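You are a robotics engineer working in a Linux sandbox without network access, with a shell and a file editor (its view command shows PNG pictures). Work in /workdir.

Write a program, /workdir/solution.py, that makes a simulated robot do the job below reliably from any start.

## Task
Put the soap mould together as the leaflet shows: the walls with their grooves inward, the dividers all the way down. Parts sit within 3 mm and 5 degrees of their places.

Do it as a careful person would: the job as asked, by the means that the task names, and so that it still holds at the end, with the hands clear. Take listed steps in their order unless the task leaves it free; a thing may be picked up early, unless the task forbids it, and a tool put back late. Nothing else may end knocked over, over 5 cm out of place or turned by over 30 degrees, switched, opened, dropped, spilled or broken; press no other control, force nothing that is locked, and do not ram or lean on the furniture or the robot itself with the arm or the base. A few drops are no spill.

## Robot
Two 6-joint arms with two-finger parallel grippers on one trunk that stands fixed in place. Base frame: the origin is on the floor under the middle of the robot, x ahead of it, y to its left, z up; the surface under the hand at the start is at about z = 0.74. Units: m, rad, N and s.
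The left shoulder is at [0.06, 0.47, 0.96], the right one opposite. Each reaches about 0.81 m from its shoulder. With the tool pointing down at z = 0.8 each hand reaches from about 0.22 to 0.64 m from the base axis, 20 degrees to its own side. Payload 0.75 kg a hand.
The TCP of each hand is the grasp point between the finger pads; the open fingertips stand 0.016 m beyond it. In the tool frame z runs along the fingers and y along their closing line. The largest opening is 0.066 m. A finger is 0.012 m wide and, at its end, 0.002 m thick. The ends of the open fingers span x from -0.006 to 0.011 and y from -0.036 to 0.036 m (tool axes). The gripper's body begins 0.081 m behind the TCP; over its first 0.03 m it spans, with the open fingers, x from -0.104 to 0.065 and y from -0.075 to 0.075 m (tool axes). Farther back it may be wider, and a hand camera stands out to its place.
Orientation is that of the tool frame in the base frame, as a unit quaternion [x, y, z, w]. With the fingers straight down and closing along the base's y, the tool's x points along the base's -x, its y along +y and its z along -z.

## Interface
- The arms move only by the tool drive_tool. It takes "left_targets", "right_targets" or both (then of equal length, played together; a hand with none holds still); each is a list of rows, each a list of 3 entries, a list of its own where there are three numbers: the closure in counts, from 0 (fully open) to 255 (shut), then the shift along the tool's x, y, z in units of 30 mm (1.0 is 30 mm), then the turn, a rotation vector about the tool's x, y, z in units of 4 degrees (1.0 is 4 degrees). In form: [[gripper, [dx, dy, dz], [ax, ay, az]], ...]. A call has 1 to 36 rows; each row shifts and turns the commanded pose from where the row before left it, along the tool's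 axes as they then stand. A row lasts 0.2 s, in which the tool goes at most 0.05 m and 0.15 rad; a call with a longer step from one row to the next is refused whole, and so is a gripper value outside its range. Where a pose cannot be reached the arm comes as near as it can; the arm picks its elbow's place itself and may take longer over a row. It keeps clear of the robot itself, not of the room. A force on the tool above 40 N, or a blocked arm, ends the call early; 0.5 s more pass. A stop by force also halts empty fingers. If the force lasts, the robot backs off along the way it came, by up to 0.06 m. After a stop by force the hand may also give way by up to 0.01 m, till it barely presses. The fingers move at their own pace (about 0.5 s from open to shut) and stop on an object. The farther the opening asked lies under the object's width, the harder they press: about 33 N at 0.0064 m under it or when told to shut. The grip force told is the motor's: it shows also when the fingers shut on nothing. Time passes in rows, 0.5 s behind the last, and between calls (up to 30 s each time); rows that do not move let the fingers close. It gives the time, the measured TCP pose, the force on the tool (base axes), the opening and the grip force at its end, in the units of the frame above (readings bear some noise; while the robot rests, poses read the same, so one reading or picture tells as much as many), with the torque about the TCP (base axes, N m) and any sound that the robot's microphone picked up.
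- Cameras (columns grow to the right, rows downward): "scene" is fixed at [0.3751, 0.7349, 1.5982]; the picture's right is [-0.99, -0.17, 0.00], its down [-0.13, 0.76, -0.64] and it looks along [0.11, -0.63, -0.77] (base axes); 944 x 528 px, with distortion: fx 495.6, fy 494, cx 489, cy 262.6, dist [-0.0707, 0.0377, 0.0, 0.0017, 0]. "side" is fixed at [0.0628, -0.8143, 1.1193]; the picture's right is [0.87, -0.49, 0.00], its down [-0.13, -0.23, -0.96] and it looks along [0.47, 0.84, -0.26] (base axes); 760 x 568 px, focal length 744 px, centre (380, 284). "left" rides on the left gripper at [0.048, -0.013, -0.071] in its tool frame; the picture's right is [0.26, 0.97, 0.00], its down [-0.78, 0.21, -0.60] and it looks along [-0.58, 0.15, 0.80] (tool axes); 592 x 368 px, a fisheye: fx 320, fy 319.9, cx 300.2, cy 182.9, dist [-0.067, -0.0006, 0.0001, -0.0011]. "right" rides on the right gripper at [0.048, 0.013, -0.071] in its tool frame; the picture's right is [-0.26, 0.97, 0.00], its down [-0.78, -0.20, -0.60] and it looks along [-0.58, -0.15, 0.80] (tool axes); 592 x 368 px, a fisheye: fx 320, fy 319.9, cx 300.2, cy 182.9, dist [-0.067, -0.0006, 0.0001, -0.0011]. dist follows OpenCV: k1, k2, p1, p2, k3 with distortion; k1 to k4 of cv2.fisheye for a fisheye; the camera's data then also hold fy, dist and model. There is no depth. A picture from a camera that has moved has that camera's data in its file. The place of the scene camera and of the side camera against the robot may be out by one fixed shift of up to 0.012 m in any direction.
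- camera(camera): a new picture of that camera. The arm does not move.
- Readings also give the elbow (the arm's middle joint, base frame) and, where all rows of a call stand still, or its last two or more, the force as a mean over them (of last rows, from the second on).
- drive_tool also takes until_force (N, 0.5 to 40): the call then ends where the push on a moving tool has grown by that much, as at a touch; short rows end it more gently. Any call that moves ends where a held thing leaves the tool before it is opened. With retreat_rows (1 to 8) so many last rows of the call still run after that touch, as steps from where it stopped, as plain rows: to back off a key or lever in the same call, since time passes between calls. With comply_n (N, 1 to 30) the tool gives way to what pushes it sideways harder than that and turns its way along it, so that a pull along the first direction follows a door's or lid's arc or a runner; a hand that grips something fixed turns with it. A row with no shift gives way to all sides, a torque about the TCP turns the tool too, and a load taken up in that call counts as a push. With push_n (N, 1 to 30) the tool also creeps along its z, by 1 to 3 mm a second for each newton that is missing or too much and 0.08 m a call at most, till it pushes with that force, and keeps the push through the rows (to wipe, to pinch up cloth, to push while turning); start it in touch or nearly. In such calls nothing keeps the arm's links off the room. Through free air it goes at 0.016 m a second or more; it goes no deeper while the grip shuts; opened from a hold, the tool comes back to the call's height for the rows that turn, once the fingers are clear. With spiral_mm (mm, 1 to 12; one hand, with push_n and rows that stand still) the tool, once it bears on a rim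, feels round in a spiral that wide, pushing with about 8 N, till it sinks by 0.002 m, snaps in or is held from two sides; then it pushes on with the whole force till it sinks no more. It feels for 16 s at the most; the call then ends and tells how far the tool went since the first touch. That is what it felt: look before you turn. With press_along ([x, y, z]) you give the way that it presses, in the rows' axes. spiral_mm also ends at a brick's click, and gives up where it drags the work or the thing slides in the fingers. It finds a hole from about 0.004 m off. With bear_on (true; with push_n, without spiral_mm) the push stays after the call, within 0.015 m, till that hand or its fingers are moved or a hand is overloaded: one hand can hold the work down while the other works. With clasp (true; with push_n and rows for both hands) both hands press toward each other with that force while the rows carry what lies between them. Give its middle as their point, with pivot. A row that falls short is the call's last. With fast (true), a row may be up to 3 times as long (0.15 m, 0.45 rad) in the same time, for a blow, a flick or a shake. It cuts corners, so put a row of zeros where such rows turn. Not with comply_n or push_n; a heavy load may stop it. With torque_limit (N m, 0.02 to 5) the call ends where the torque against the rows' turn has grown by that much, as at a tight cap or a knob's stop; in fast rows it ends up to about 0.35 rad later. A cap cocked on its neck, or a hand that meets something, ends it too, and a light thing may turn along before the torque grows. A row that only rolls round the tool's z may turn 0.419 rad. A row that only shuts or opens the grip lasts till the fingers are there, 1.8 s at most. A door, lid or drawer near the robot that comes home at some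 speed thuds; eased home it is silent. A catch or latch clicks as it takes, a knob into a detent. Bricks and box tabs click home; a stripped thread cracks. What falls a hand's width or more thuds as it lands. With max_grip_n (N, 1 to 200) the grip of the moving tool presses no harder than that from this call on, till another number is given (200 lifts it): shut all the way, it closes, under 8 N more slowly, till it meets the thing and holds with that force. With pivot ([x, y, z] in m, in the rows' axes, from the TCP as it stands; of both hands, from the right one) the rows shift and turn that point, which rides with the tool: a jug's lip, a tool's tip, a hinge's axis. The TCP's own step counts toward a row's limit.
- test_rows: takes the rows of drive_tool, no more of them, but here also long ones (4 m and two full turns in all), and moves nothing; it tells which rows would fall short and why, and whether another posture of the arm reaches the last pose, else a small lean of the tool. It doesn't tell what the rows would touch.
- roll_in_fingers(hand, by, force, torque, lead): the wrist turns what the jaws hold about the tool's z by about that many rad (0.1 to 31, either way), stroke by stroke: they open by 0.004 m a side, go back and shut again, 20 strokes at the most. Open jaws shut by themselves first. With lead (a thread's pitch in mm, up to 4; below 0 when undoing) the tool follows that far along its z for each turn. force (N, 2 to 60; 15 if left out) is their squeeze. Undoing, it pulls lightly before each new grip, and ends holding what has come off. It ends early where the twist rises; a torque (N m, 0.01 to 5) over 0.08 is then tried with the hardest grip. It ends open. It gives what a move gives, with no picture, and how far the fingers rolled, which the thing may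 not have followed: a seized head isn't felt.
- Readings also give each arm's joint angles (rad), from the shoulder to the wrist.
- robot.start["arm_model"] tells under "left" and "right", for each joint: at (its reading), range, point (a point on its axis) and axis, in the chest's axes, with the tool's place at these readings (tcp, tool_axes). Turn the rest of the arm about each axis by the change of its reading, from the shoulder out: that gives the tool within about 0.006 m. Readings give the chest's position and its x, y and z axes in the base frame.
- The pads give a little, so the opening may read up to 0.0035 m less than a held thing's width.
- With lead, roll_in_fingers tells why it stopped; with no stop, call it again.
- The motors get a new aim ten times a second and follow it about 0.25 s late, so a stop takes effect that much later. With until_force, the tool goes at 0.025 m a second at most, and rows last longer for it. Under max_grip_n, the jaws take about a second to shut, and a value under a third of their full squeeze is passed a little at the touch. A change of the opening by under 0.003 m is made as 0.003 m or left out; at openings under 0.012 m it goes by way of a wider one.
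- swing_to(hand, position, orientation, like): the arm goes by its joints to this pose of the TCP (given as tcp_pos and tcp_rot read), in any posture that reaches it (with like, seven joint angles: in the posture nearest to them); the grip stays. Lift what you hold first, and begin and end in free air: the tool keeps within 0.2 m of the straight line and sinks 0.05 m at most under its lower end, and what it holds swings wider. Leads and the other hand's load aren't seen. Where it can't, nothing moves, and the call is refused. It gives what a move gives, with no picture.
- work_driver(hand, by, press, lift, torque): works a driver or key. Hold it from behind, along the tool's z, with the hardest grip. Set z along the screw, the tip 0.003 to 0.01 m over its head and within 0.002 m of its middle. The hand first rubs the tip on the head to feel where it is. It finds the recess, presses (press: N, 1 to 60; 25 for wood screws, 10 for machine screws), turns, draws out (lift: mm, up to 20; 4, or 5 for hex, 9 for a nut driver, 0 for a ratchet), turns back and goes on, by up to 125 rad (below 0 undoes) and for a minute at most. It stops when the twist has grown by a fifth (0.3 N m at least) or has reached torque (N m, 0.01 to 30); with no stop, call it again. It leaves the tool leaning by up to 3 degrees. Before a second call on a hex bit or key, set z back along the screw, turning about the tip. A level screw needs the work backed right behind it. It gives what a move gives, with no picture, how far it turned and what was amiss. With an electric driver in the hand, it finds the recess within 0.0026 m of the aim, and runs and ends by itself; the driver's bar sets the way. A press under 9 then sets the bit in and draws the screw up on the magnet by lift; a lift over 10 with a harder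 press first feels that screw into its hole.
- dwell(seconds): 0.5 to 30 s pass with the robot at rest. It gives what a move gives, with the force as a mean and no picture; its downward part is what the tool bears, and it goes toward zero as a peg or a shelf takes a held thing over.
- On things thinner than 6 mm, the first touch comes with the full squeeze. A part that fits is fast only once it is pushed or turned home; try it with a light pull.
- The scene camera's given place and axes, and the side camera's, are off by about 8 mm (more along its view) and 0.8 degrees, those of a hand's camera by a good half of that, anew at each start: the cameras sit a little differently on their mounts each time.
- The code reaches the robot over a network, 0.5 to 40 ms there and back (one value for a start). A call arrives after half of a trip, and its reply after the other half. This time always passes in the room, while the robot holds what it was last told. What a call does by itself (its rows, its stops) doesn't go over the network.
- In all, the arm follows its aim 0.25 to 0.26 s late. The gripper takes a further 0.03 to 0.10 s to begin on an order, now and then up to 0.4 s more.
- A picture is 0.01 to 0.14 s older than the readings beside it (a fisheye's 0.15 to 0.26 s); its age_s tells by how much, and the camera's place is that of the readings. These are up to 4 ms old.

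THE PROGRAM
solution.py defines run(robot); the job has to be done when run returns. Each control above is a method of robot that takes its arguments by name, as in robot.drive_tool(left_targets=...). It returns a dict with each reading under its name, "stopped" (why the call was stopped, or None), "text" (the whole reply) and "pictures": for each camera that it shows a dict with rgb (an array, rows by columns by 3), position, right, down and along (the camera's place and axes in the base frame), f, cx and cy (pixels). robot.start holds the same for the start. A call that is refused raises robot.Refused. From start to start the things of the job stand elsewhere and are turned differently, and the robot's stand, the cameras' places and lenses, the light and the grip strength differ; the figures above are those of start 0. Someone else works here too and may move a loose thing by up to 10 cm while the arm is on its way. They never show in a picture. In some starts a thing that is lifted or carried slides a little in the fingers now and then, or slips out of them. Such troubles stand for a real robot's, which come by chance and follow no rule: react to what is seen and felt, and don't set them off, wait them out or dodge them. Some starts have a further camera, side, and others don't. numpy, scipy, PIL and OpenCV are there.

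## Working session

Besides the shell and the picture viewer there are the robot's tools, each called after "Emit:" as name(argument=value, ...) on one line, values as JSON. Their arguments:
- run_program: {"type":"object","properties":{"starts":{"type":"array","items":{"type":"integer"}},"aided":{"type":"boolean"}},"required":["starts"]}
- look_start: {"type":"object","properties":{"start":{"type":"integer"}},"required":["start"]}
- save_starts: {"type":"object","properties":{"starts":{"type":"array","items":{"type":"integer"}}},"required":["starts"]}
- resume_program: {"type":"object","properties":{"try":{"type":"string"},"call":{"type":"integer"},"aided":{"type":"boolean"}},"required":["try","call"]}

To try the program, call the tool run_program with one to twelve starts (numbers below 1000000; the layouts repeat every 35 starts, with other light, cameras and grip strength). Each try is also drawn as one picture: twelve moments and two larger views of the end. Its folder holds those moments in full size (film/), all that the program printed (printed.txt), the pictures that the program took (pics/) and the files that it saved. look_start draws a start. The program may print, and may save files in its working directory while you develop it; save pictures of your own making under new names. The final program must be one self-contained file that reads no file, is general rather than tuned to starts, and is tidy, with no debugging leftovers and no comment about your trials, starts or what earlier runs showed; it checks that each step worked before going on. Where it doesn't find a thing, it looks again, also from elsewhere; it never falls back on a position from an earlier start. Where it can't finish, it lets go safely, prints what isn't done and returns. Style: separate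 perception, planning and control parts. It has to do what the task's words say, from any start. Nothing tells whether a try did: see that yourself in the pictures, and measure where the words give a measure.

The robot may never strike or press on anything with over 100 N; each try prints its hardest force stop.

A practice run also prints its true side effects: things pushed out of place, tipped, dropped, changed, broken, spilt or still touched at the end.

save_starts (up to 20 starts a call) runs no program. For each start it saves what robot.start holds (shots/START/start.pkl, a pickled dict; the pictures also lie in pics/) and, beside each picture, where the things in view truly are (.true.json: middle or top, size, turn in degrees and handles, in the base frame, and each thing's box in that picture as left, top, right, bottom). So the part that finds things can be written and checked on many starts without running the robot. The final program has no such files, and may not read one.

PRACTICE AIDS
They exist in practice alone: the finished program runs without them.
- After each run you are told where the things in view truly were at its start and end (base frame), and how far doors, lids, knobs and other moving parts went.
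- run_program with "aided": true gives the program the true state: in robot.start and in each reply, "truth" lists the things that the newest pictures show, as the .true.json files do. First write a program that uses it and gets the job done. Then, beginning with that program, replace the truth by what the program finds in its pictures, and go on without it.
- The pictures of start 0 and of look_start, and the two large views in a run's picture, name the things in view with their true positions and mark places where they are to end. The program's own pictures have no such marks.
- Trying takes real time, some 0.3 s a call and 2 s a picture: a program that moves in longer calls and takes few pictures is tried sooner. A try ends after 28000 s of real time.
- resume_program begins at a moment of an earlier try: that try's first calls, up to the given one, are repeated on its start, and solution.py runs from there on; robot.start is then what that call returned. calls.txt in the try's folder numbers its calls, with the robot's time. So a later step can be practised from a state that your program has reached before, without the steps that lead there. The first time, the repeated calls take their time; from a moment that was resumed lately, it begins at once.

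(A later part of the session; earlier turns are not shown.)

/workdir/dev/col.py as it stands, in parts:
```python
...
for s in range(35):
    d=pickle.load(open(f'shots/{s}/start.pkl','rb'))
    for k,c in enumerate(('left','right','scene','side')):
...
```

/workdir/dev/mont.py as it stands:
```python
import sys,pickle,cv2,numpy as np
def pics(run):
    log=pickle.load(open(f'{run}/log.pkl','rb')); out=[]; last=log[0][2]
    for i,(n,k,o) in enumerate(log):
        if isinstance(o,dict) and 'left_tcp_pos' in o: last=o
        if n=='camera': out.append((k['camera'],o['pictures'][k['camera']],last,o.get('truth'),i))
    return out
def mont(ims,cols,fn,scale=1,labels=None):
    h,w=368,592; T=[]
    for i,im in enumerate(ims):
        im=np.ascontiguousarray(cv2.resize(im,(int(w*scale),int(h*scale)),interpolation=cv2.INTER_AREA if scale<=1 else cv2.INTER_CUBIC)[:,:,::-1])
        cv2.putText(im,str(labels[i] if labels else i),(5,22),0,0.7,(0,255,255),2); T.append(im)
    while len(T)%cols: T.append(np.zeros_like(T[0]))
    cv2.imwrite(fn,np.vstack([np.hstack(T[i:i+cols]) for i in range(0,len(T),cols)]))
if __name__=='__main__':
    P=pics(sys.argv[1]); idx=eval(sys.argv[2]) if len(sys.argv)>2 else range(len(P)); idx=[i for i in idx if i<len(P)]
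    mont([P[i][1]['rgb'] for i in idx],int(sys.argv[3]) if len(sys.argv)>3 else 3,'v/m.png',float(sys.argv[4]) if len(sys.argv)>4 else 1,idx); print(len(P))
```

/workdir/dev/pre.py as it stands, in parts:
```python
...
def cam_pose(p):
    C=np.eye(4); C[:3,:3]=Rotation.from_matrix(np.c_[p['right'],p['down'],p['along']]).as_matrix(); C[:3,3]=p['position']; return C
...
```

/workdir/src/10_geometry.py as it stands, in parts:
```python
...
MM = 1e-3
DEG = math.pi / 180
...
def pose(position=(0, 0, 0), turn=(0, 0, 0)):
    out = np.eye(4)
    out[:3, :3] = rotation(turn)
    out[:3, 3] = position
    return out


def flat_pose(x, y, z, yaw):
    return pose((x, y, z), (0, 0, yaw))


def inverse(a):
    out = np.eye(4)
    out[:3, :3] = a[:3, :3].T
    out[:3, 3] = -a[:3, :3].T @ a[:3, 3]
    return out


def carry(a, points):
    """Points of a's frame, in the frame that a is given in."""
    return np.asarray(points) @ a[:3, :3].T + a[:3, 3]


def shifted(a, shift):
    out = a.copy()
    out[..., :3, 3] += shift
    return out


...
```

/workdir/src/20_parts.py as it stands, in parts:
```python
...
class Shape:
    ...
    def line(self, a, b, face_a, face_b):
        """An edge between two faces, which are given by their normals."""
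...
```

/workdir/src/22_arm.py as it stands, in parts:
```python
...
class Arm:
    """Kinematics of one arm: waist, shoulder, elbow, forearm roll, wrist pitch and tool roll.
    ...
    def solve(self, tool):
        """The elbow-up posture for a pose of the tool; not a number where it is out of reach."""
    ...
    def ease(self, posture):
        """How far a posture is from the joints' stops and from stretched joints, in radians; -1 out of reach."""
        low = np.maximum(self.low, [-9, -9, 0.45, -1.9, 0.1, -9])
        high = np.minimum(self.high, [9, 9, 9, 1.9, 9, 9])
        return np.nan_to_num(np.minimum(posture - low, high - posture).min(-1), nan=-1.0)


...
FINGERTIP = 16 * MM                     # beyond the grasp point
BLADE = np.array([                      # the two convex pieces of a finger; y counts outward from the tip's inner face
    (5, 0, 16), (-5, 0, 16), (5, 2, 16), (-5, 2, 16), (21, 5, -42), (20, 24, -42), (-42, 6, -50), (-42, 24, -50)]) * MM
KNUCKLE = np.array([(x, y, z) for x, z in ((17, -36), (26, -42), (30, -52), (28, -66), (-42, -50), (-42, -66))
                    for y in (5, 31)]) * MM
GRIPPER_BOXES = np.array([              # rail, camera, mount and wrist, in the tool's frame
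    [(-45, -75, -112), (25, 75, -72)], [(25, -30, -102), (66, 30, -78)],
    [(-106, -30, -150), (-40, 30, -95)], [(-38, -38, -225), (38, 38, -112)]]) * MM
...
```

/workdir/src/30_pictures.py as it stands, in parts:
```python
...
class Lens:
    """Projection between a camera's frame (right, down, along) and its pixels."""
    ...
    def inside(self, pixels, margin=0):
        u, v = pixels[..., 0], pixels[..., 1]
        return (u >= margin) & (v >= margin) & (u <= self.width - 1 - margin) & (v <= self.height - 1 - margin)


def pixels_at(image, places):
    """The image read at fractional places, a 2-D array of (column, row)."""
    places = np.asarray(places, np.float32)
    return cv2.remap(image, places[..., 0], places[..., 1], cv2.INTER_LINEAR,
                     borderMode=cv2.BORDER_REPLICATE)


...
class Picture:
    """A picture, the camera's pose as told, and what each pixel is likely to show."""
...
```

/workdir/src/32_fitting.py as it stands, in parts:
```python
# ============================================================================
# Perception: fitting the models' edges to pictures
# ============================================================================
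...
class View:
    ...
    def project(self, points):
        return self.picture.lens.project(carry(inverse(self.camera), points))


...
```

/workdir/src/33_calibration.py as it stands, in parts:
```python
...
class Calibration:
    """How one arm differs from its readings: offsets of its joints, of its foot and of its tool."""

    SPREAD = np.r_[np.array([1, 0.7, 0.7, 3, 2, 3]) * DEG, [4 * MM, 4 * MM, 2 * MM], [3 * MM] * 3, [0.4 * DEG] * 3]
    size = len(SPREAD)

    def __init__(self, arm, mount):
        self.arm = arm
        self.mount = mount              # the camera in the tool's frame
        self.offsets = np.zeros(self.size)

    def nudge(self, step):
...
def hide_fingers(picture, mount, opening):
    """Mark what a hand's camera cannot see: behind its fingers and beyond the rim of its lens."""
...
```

View /workdir/v/m.png

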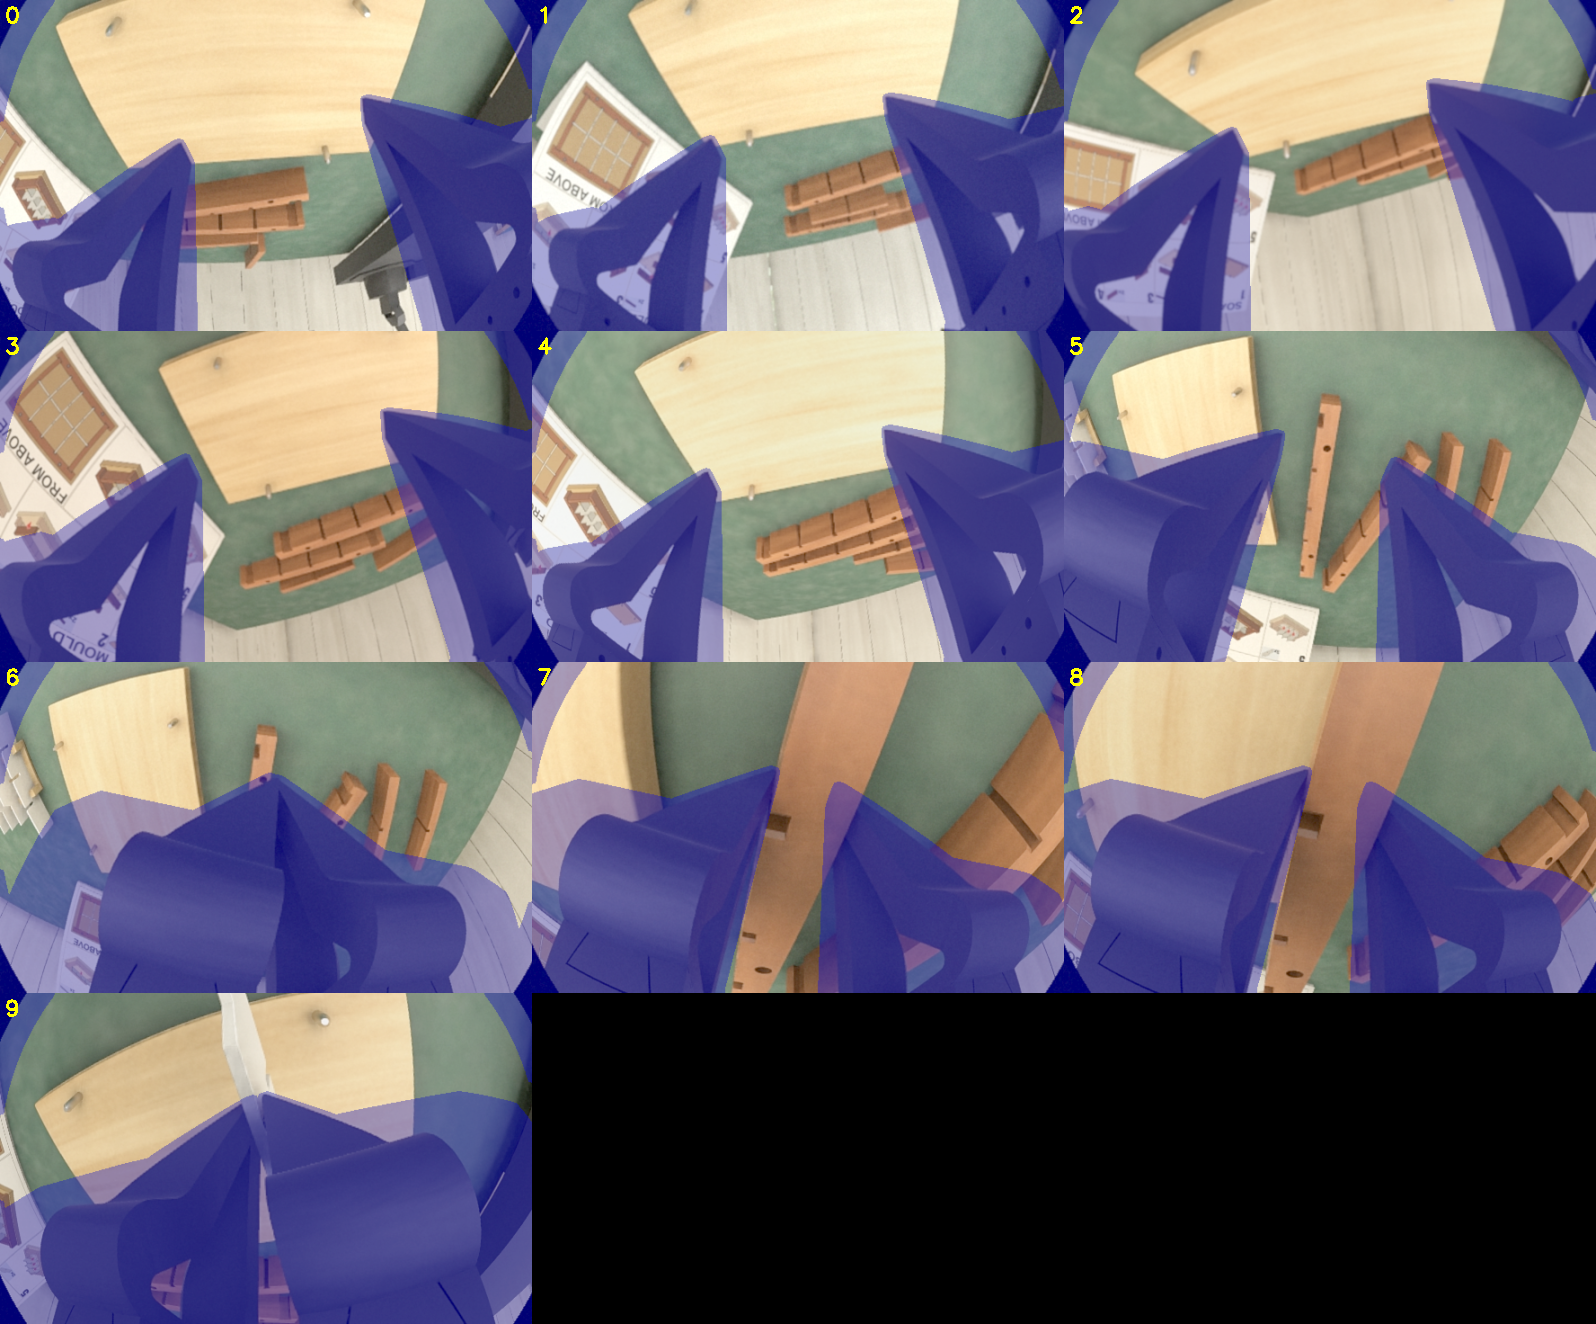

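```bash
cd /workdir; python3 - <<'E'
s=open('src/22_arm.py').read()
a=s.index('BLADE = np.array'); b=s.index('GRIPPER_BOXES')
s=s[:a]+'''BLADE = np.array([                      # the two convex pieces of a finger; y counts outward from the tip's inner face
    (7.2, 0, 16), (-2.8, 0, 16), (7.2, 3.2, 16), (-2.8, 3.2, 16),
    (23, 5, -42), (22, 25, -42), (-40, 5, -50), (-40, 25, -50)]) * MM
KNUCKLE = np.array([(x, y, z) for x, z in ((19, -37), (27, -42), (29, -53), (18, -62), (-40, -50), (-40, -62))
                    for y in (5, 30)]) * MM
'''+s[b:]
open('src/22_arm.py','w').write(s)
s=open('src/33_calibration.py').read()
s=s.replace("[3 * MM] * 3, [0.4 * DEG] * 3]","[1.2 * MM] * 3, [0.4 * DEG] * 3]")
open('src/33_calibration.py','w').write(s)
E
cat > /tmp/t.py <<'E'
exec(open('dev/pre.py').read())
start=pickle.load(open('shots/0/start.pkl','rb')); A={h:Arm(h,start) for h in ('left','right')}
def grasps(top,depth,offs):
    return np.array([pose((o,0,top-depth),(0,0,s))@pose(turn=(0,np.pi-t*DEG,0))@pose((-.0022,0,-.013)) for o in offs for s in (0,np.pi) for t in (0,20,30,37)])
S=[('left',flat_pose(0,k*SIDE_Y,BASE_TOP,0),grasps(.045,.018,(-.011,.011)),.045) for k in (1,-1)]+[('left',flat_pose(k*END_X,0,BASE_TOP,np.pi/2),grasps(.045,.016,(-.011,.011)),.06) for k in (1,-1)]
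S+=[('right',flat_pose(0,0,BASE_TOP,0),grasps(.045,.014,(-.014,.014)),.06)]+[('right',flat_pose(k*CELL,0,BASE_TOP,np.pi/2),grasps(.0615,.008,(0,)),.06) for k in (1,-1)]
ys=np.arange(-0.06,0.15,0.015)
print('y   ',' '.join(f'{y*100:5.1f}' for y in ys))
for yaw in range(-90,90,15):
    ext=.155*abs(math.cos(yaw*DEG))+.108*abs(math.sin(yaw*DEG)); x=0.255+ext; row=[]
    for y in ys:
        B=flat_pose(x,y,.74,yaw*DEG); e=[]
        for h,sl,G,lift in S:
            T=B@sl@G; e.append(np.minimum(A[h].ease(A[h].solve(T)),A[h].ease(A[h].solve(shifted(T,[0,0,lift])))).max())
        row.append(f'{min(e):5.2f}' if min(e)>0 else '   -'+str(int(np.argmin(e))))
    print(f'{yaw:4d}',' '.join(row),f'x={x:.3f}')
# platform edge
OUT=pickle.load(open('v/e1.pkl','rb'))
for s in OUT:
    P=[p for p in pics(f'runs/007_start{s}')]; g=np.stack(np.meshgrid(np.arange(0.1,1.1,0.002),np.arange(-0.9,0.9,0.002),.74,indexing='ij'),-1)[:,:,0]; acc=np.zeros(g.shape[:2])
    for (n,o,T,G,C),p in zip(OUT[s][1],P):
        pic=Picture(n,p[1]); M=inverse(T)@pic.told; hide_fingers(pic,M,.066); pic.blind=cv2.dilate(pic.blind,np.ones((31,31))); uv=pic.lens.project(carry(inverse(G@M),g))
        acc=np.maximum(acc,pixels_at(pic.colours[...,TABLE].copy(),uv)*(pixels_at(pic.blind,uv)==0)*pic.lens.inside(uv))
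    cv2.imwrite(f'/tmp/f{s}.png',acc*255); print(s,[round(0.1+0.002*np.argmax(np.convolve(acc[:,j]>.5,np.ones(10),'valid')>9),3) for j in range(300,650,50)])
cv2.imwrite('v/m.png',cv2.resize(np.vstack([np.hstack([cv2.imread(f'/tmp/f{s}.png') for s in ss]) for ss in ((1,2),(4,6))]),None,fx=.7,fy=.7))
E
python3 /tmp/t.py
```

```text
y     -6.0  -4.5  -3.0  -1.5   0.0   1.5   3.0   4.5   6.0   7.5   9.0  10.5  12.0  13.5
 -90    -2    -2    -2    -2    -2    -2  0.09    -6    -6    -6    -6    -6    -6    -6 x=0.363
 -75    -2    -2    -2    -2    -2    -2    -2    -2    -2    -6    -6    -6    -6    -6 x=0.399
 -60    -2    -2    -2    -2    -2    -2    -2    -2    -2    -2    -2    -2    -2    -4 x=0.426
 -45    -2    -2    -2    -2    -2    -2    -2    -2    -2    -2    -2    -2    -2    -2 x=0.441
 -30    -2    -2    -2    -2    -2    -2    -2    -2    -2    -2    -2    -2    -2    -2 x=0.443
 -15    -1    -1    -2    -2    -2    -2    -2    -2    -2    -2    -4    -4    -4    -4 x=0.433
   0    -1    -1    -1    -1  0.02  0.13  0.20  0.26  0.21  0.13    -5    -4    -4    -4 x=0.410
  15    -1    -1    -1    -1    -1    -1    -1    -1    -5    -5    -5    -5    -4    -4 x=0.433
  30    -1    -1    -1    -1    -1    -1    -1    -1    -1    -1    -1    -5    -5    -5 x=0.443
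  45    -1    -1    -1    -1    -1    -1    -1    -1    -1    -1    -1    -1    -1    -5 x=0.441
  60    -1    -1    -1    -1    -1    -1    -1    -1    -1    -5    -5    -5    -5    -5 x=0.426
  75    -1    -1    -3  0.00    -5    -5    -5    -5    -5    -5    -5    -5    -5    -5 x=0.399
1 [np.float64(0.148), np.float64(0.136), np.float64(0.14), np.float64(0.134), np.float64(0.14), np.float64(0.138), np.float64(0.144)]
2 [np.float64(0.156), np.float64(0.14), np.float64(0.194), np.float64(0.236), np.float64(0.146), np.float64(0.13), np.float64(0.14)]
4 [np.float64(0.138), np.float64(0.136), np.float64(0.134), np.float64(0.136), np.float64(0.138), np.float64(0.136), np.float64(0.144)]
6 [np.float64(0.178), np.float64(0.14), np.float64(0.134), np.float64(0.136), np.float64(0.162), np.float64(0.146), np.float64(0.142)]
9 [np.float64(0.174), np.float64(0.146), np.float64(0.134), np.float64(0.13), np.float64(0.154), np.float64(0.194), np.float64(0.192)][ WARN:0@2.425] global loadsave.cpp:1063 imwrite_ Unsupported depth image for selected encoder is fallbacked to CV_8U.
```

View /workdir/v/m.png

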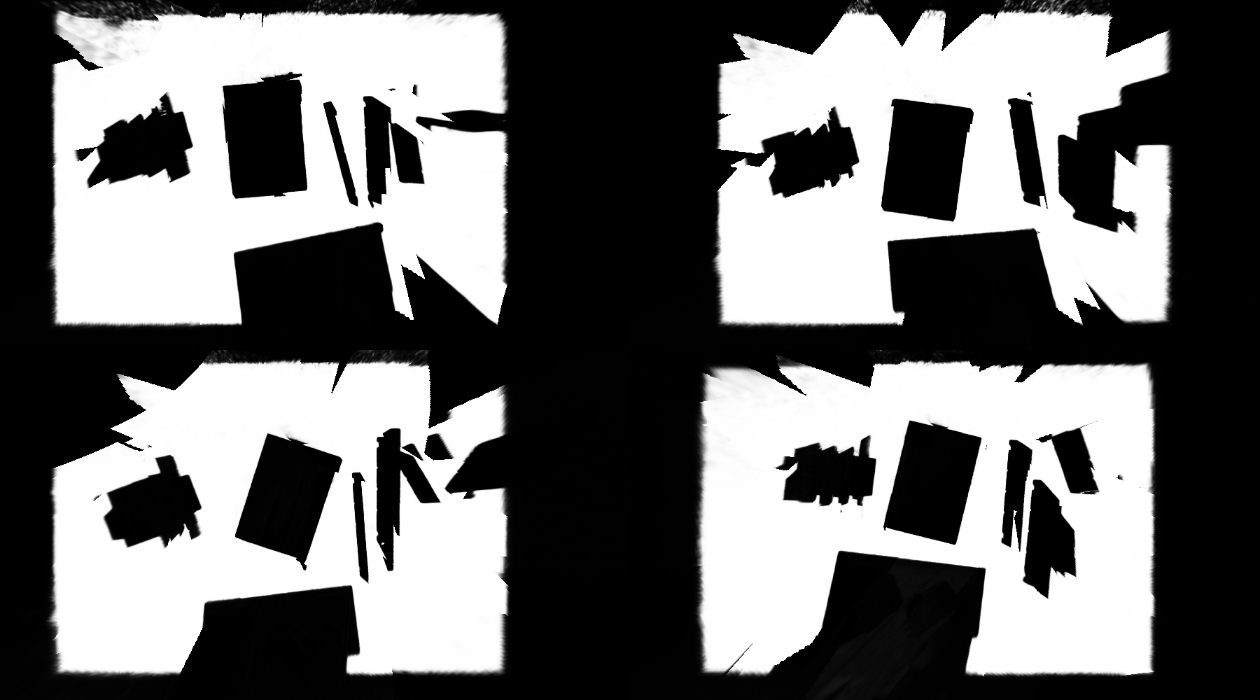

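```bash
cd /workdir; cat > /tmp/t.py <<'E'
exec(open('dev/pre.py').read())
def warp(p,C,z,y0):
    g=np.stack(np.meshgrid(np.arange(0.0,0.5,0.001),np.arange(y0-.2,y0+.2,0.001),z,indexing='ij'),-1)[:,:,0]
    im=pixels_at(np.ascontiguousarray(p['rgb']),Lens(p).project(carry(inverse(C),g))); im=np.ascontiguousarray(((im/255.)**.6*255).astype(np.uint8))
    for x in range(0,500,50): cv2.line(im,(0,x),(25,x),(255,0,0)); cv2.putText(im,str(x),(27,x+4),0,.4,(255,0,0))
    return im
P=pics('runs/006_start0'); ims=[warp(P[k][1],cam_pose(P[k][1]),.74,y) for k,y in ((12,.3),(13,.2),(15,0),(16,0))]
for s in (1,3,18,28):
    p=pickle.load(open(f'shots/{s}/start.pkl','rb'))['pictures']['scene']; ims.append(warp(p,cam_pose(p),.74,-.2*np.sign(p['position'][1])*-1))
cv2.imwrite('v/m.png',np.vstack([np.hstack(ims[:4]),np.hstack(ims[4:])])[...,::-1])
E
python3 /tmp/t.py
```

```text
(no output)
```

View /workdir/v/m.png

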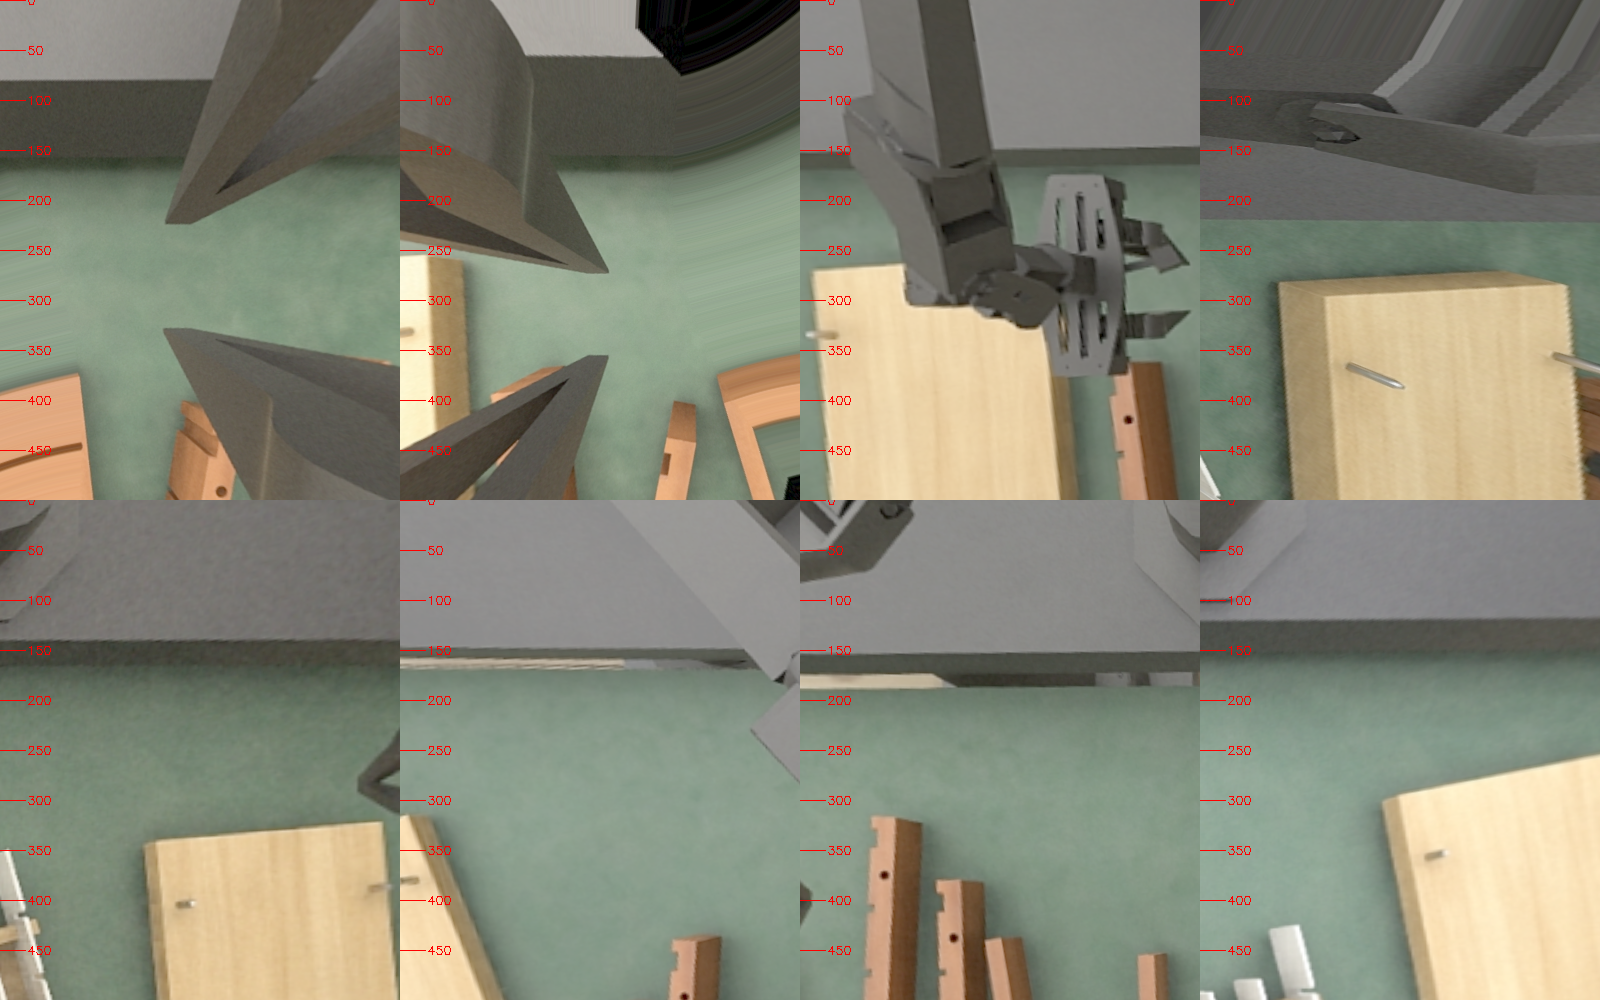

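```bash
cd /workdir; cat > /tmp/t.py <<'E'
exec(open('dev/pre.py').read())
start=pickle.load(open('shots/0/start.pkl','rb')); A={h:Arm(h,start) for h in ('left','right')}
TS=(0,10,20,30,37)
def grasps(top,depth,offs):
    return np.array([[pose((o,0,top-depth),(0,0,s))@pose(turn=(0,np.pi-t*DEG,0))@pose((-.0022,0,-.013)) for o in offs for s in (0,np.pi)] for t in TS])
S=[('left',flat_pose(0,k*SIDE_Y,BASE_TOP,0),grasps(.045,.018,(-.011,.011)),.045) for k in (1,-1)]+[('left',flat_pose(k*END_X,0,BASE_TOP,np.pi/2),grasps(.045,.016,(-.011,.011)),.06) for k in (1,-1)]
S+=[('right',flat_pose(0,0,BASE_TOP,0),grasps(.045,.014,(-.014,.014)),.06)]+[('right',flat_pose(k*CELL,0,BASE_TOP,np.pi/2),grasps(.0615,.008,(0,)),.06) for k in (1,-1)]
ys=np.arange(-0.02,0.13,0.02)
print('y   ',' '.join(f'{y*100:20.1f}' for y in ys))
for yaw in range(-90,90,15):
    ext=.155*abs(math.cos(yaw*DEG))+.108*abs(math.sin(yaw*DEG)); x=0.19+ext; row=[]
    for y in ys:
        B=flat_pose(x,y,.74,yaw*DEG); e=[]
        for h,sl,G,lift in S:
            T=B@sl@G; ok=np.minimum(A[h].ease(A[h].solve(T)),A[h].ease(A[h].solve(shifted(T,[0,0,lift])))).max(1)>0.12
            e.append(f'{TS[ok.argmax()]:2d}' if ok.any() else '--')
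        row.append(','.join(e))
    print(f'{yaw:4d}',' '.join(row),f'x={x:.3f}')
E
python3 /tmp/t.py
```

```text
y                    -2.0                  0.0                  2.0                  4.0                  6.0                  8.0                 10.0                 12.0
 -90  0, 0,--, 0, 0, 0, 0  0, 0,--, 0, 0, 0,10  0, 0,37, 0, 0, 0,20  0, 0,20, 0, 0, 0,30  0, 0, 0, 0, 0, 0,--  0, 0, 0, 0, 0, 0,--  0, 0, 0, 0,10, 0,--  0, 0, 0, 0,20,10,-- x=0.298
 -75  0, 0,--, 0, 0, 0, 0  0, 0,--, 0, 0, 0,10  0, 0,--, 0, 0, 0,20  0, 0,--, 0, 0, 0,20  0, 0,--, 0,10, 0,30  0, 0,10, 0,10, 0,--  0, 0, 0, 0,20,10,--  0, 0, 0, 0,30,20,-- x=0.334
 -60  0, 0,--, 0, 0, 0, 0  0, 0,--, 0, 0, 0,10  0, 0,--, 0, 0, 0,10  0, 0,--, 0, 0, 0,20  0, 0,--, 0,20, 0,30  0, 0,--, 0,30,10,30  0, 0,--, 0,37,20,37  0, 0, 0, 0,--,20,-- x=0.361
 -45  0,10,--, 0, 0, 0, 0  0, 0,--, 0, 0, 0, 0  0, 0,--, 0, 0, 0,10  0, 0,--, 0,20,10,20  0, 0,--, 0,--,10,20  0, 0,--, 0,--,20,30  0, 0,--, 0,--,20,30  0, 0,--, 0,--,30,37 x=0.376
 -30  0,20,--, 0, 0, 0, 0  0,10,--, 0, 0, 0, 0  0, 0,--, 0, 0,10,10  0, 0,--, 0,--,10,10  0, 0,--, 0,--,20,20  0, 0,--, 0,--,20,20  0, 0,30, 0,--,30,30  0, 0,10, 0,--,30,30 x=0.378
 -15  0,30,--, 0, 0, 0, 0  0,20,--, 0, 0,10, 0  0,10,37, 0, 0,10, 0  0, 0,30, 0,10,20,10  0, 0,20, 0,--,20,10  0, 0,10, 0,--,20,20  0, 0, 0, 0,--,30,20  0, 0, 0, 0,--,30,30 x=0.368
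   0  0,--,20, 0, 0, 0, 0  0,30,20, 0, 0,10, 0  0,20,10, 0, 0,10, 0  0, 0,10, 0, 0,20, 0  0, 0, 0, 0,10,20, 0  0, 0, 0, 0,20,30,10  0, 0, 0, 0,--,30,10  0, 0, 0, 0,--,37,20 x=0.345
  15  0,--,20, 0, 0,10, 0  0,--,10, 0, 0,20, 0  0,--,10, 0, 0,20, 0  0,30, 0, 0, 0,30, 0  0,10, 0, 0,10,37, 0  0, 0, 0, 0,20,--,10  0, 0, 0, 0,30,--,20  0, 0, 0, 0,37,--,20 x=0.368
  30  0,--,10, 0, 0,30, 0  0,--, 0, 0, 0,37, 0  0,--, 0, 0, 0,--, 0  0,--, 0, 0,10,--, 0  0,--, 0, 0,10,--, 0  0,10, 0, 0,20,--,10  0, 0, 0, 0,20,--,20  0, 0, 0, 0,30,--,30 x=0.378
  45  0,--, 0,10, 0,--, 0  0,--, 0,10, 0,--, 0  0,--, 0, 0, 0,--, 0  0,--, 0, 0, 0,--, 0  0,--, 0, 0,10,--, 0  0,10, 0, 0,20,--, 0  0, 0, 0, 0,20,--,20  0, 0, 0, 0,30,--,37 x=0.376
  60  0,--, 0,20, 0,--, 0  0,--, 0,20, 0,--, 0  0,30, 0,10, 0,--, 0  0,20, 0, 0, 0,--, 0  0, 0, 0, 0,10,--, 0  0, 0, 0, 0,10,--, 0  0, 0, 0, 0,20,--,--  0, 0, 0, 0,20,--,-- x=0.361
  75  0,20, 0,--, 0,10, 0  0,10, 0,30, 0,37, 0  0, 0, 0,20, 0,--, 0  0, 0, 0,10, 0,--, 0  0, 0, 0, 0, 0,--, 0  0, 0, 0, 0,10,--, 0  0, 0, 0, 0,10,--, 0  0, 0, 0, 0,20,--,20 x=0.334
```

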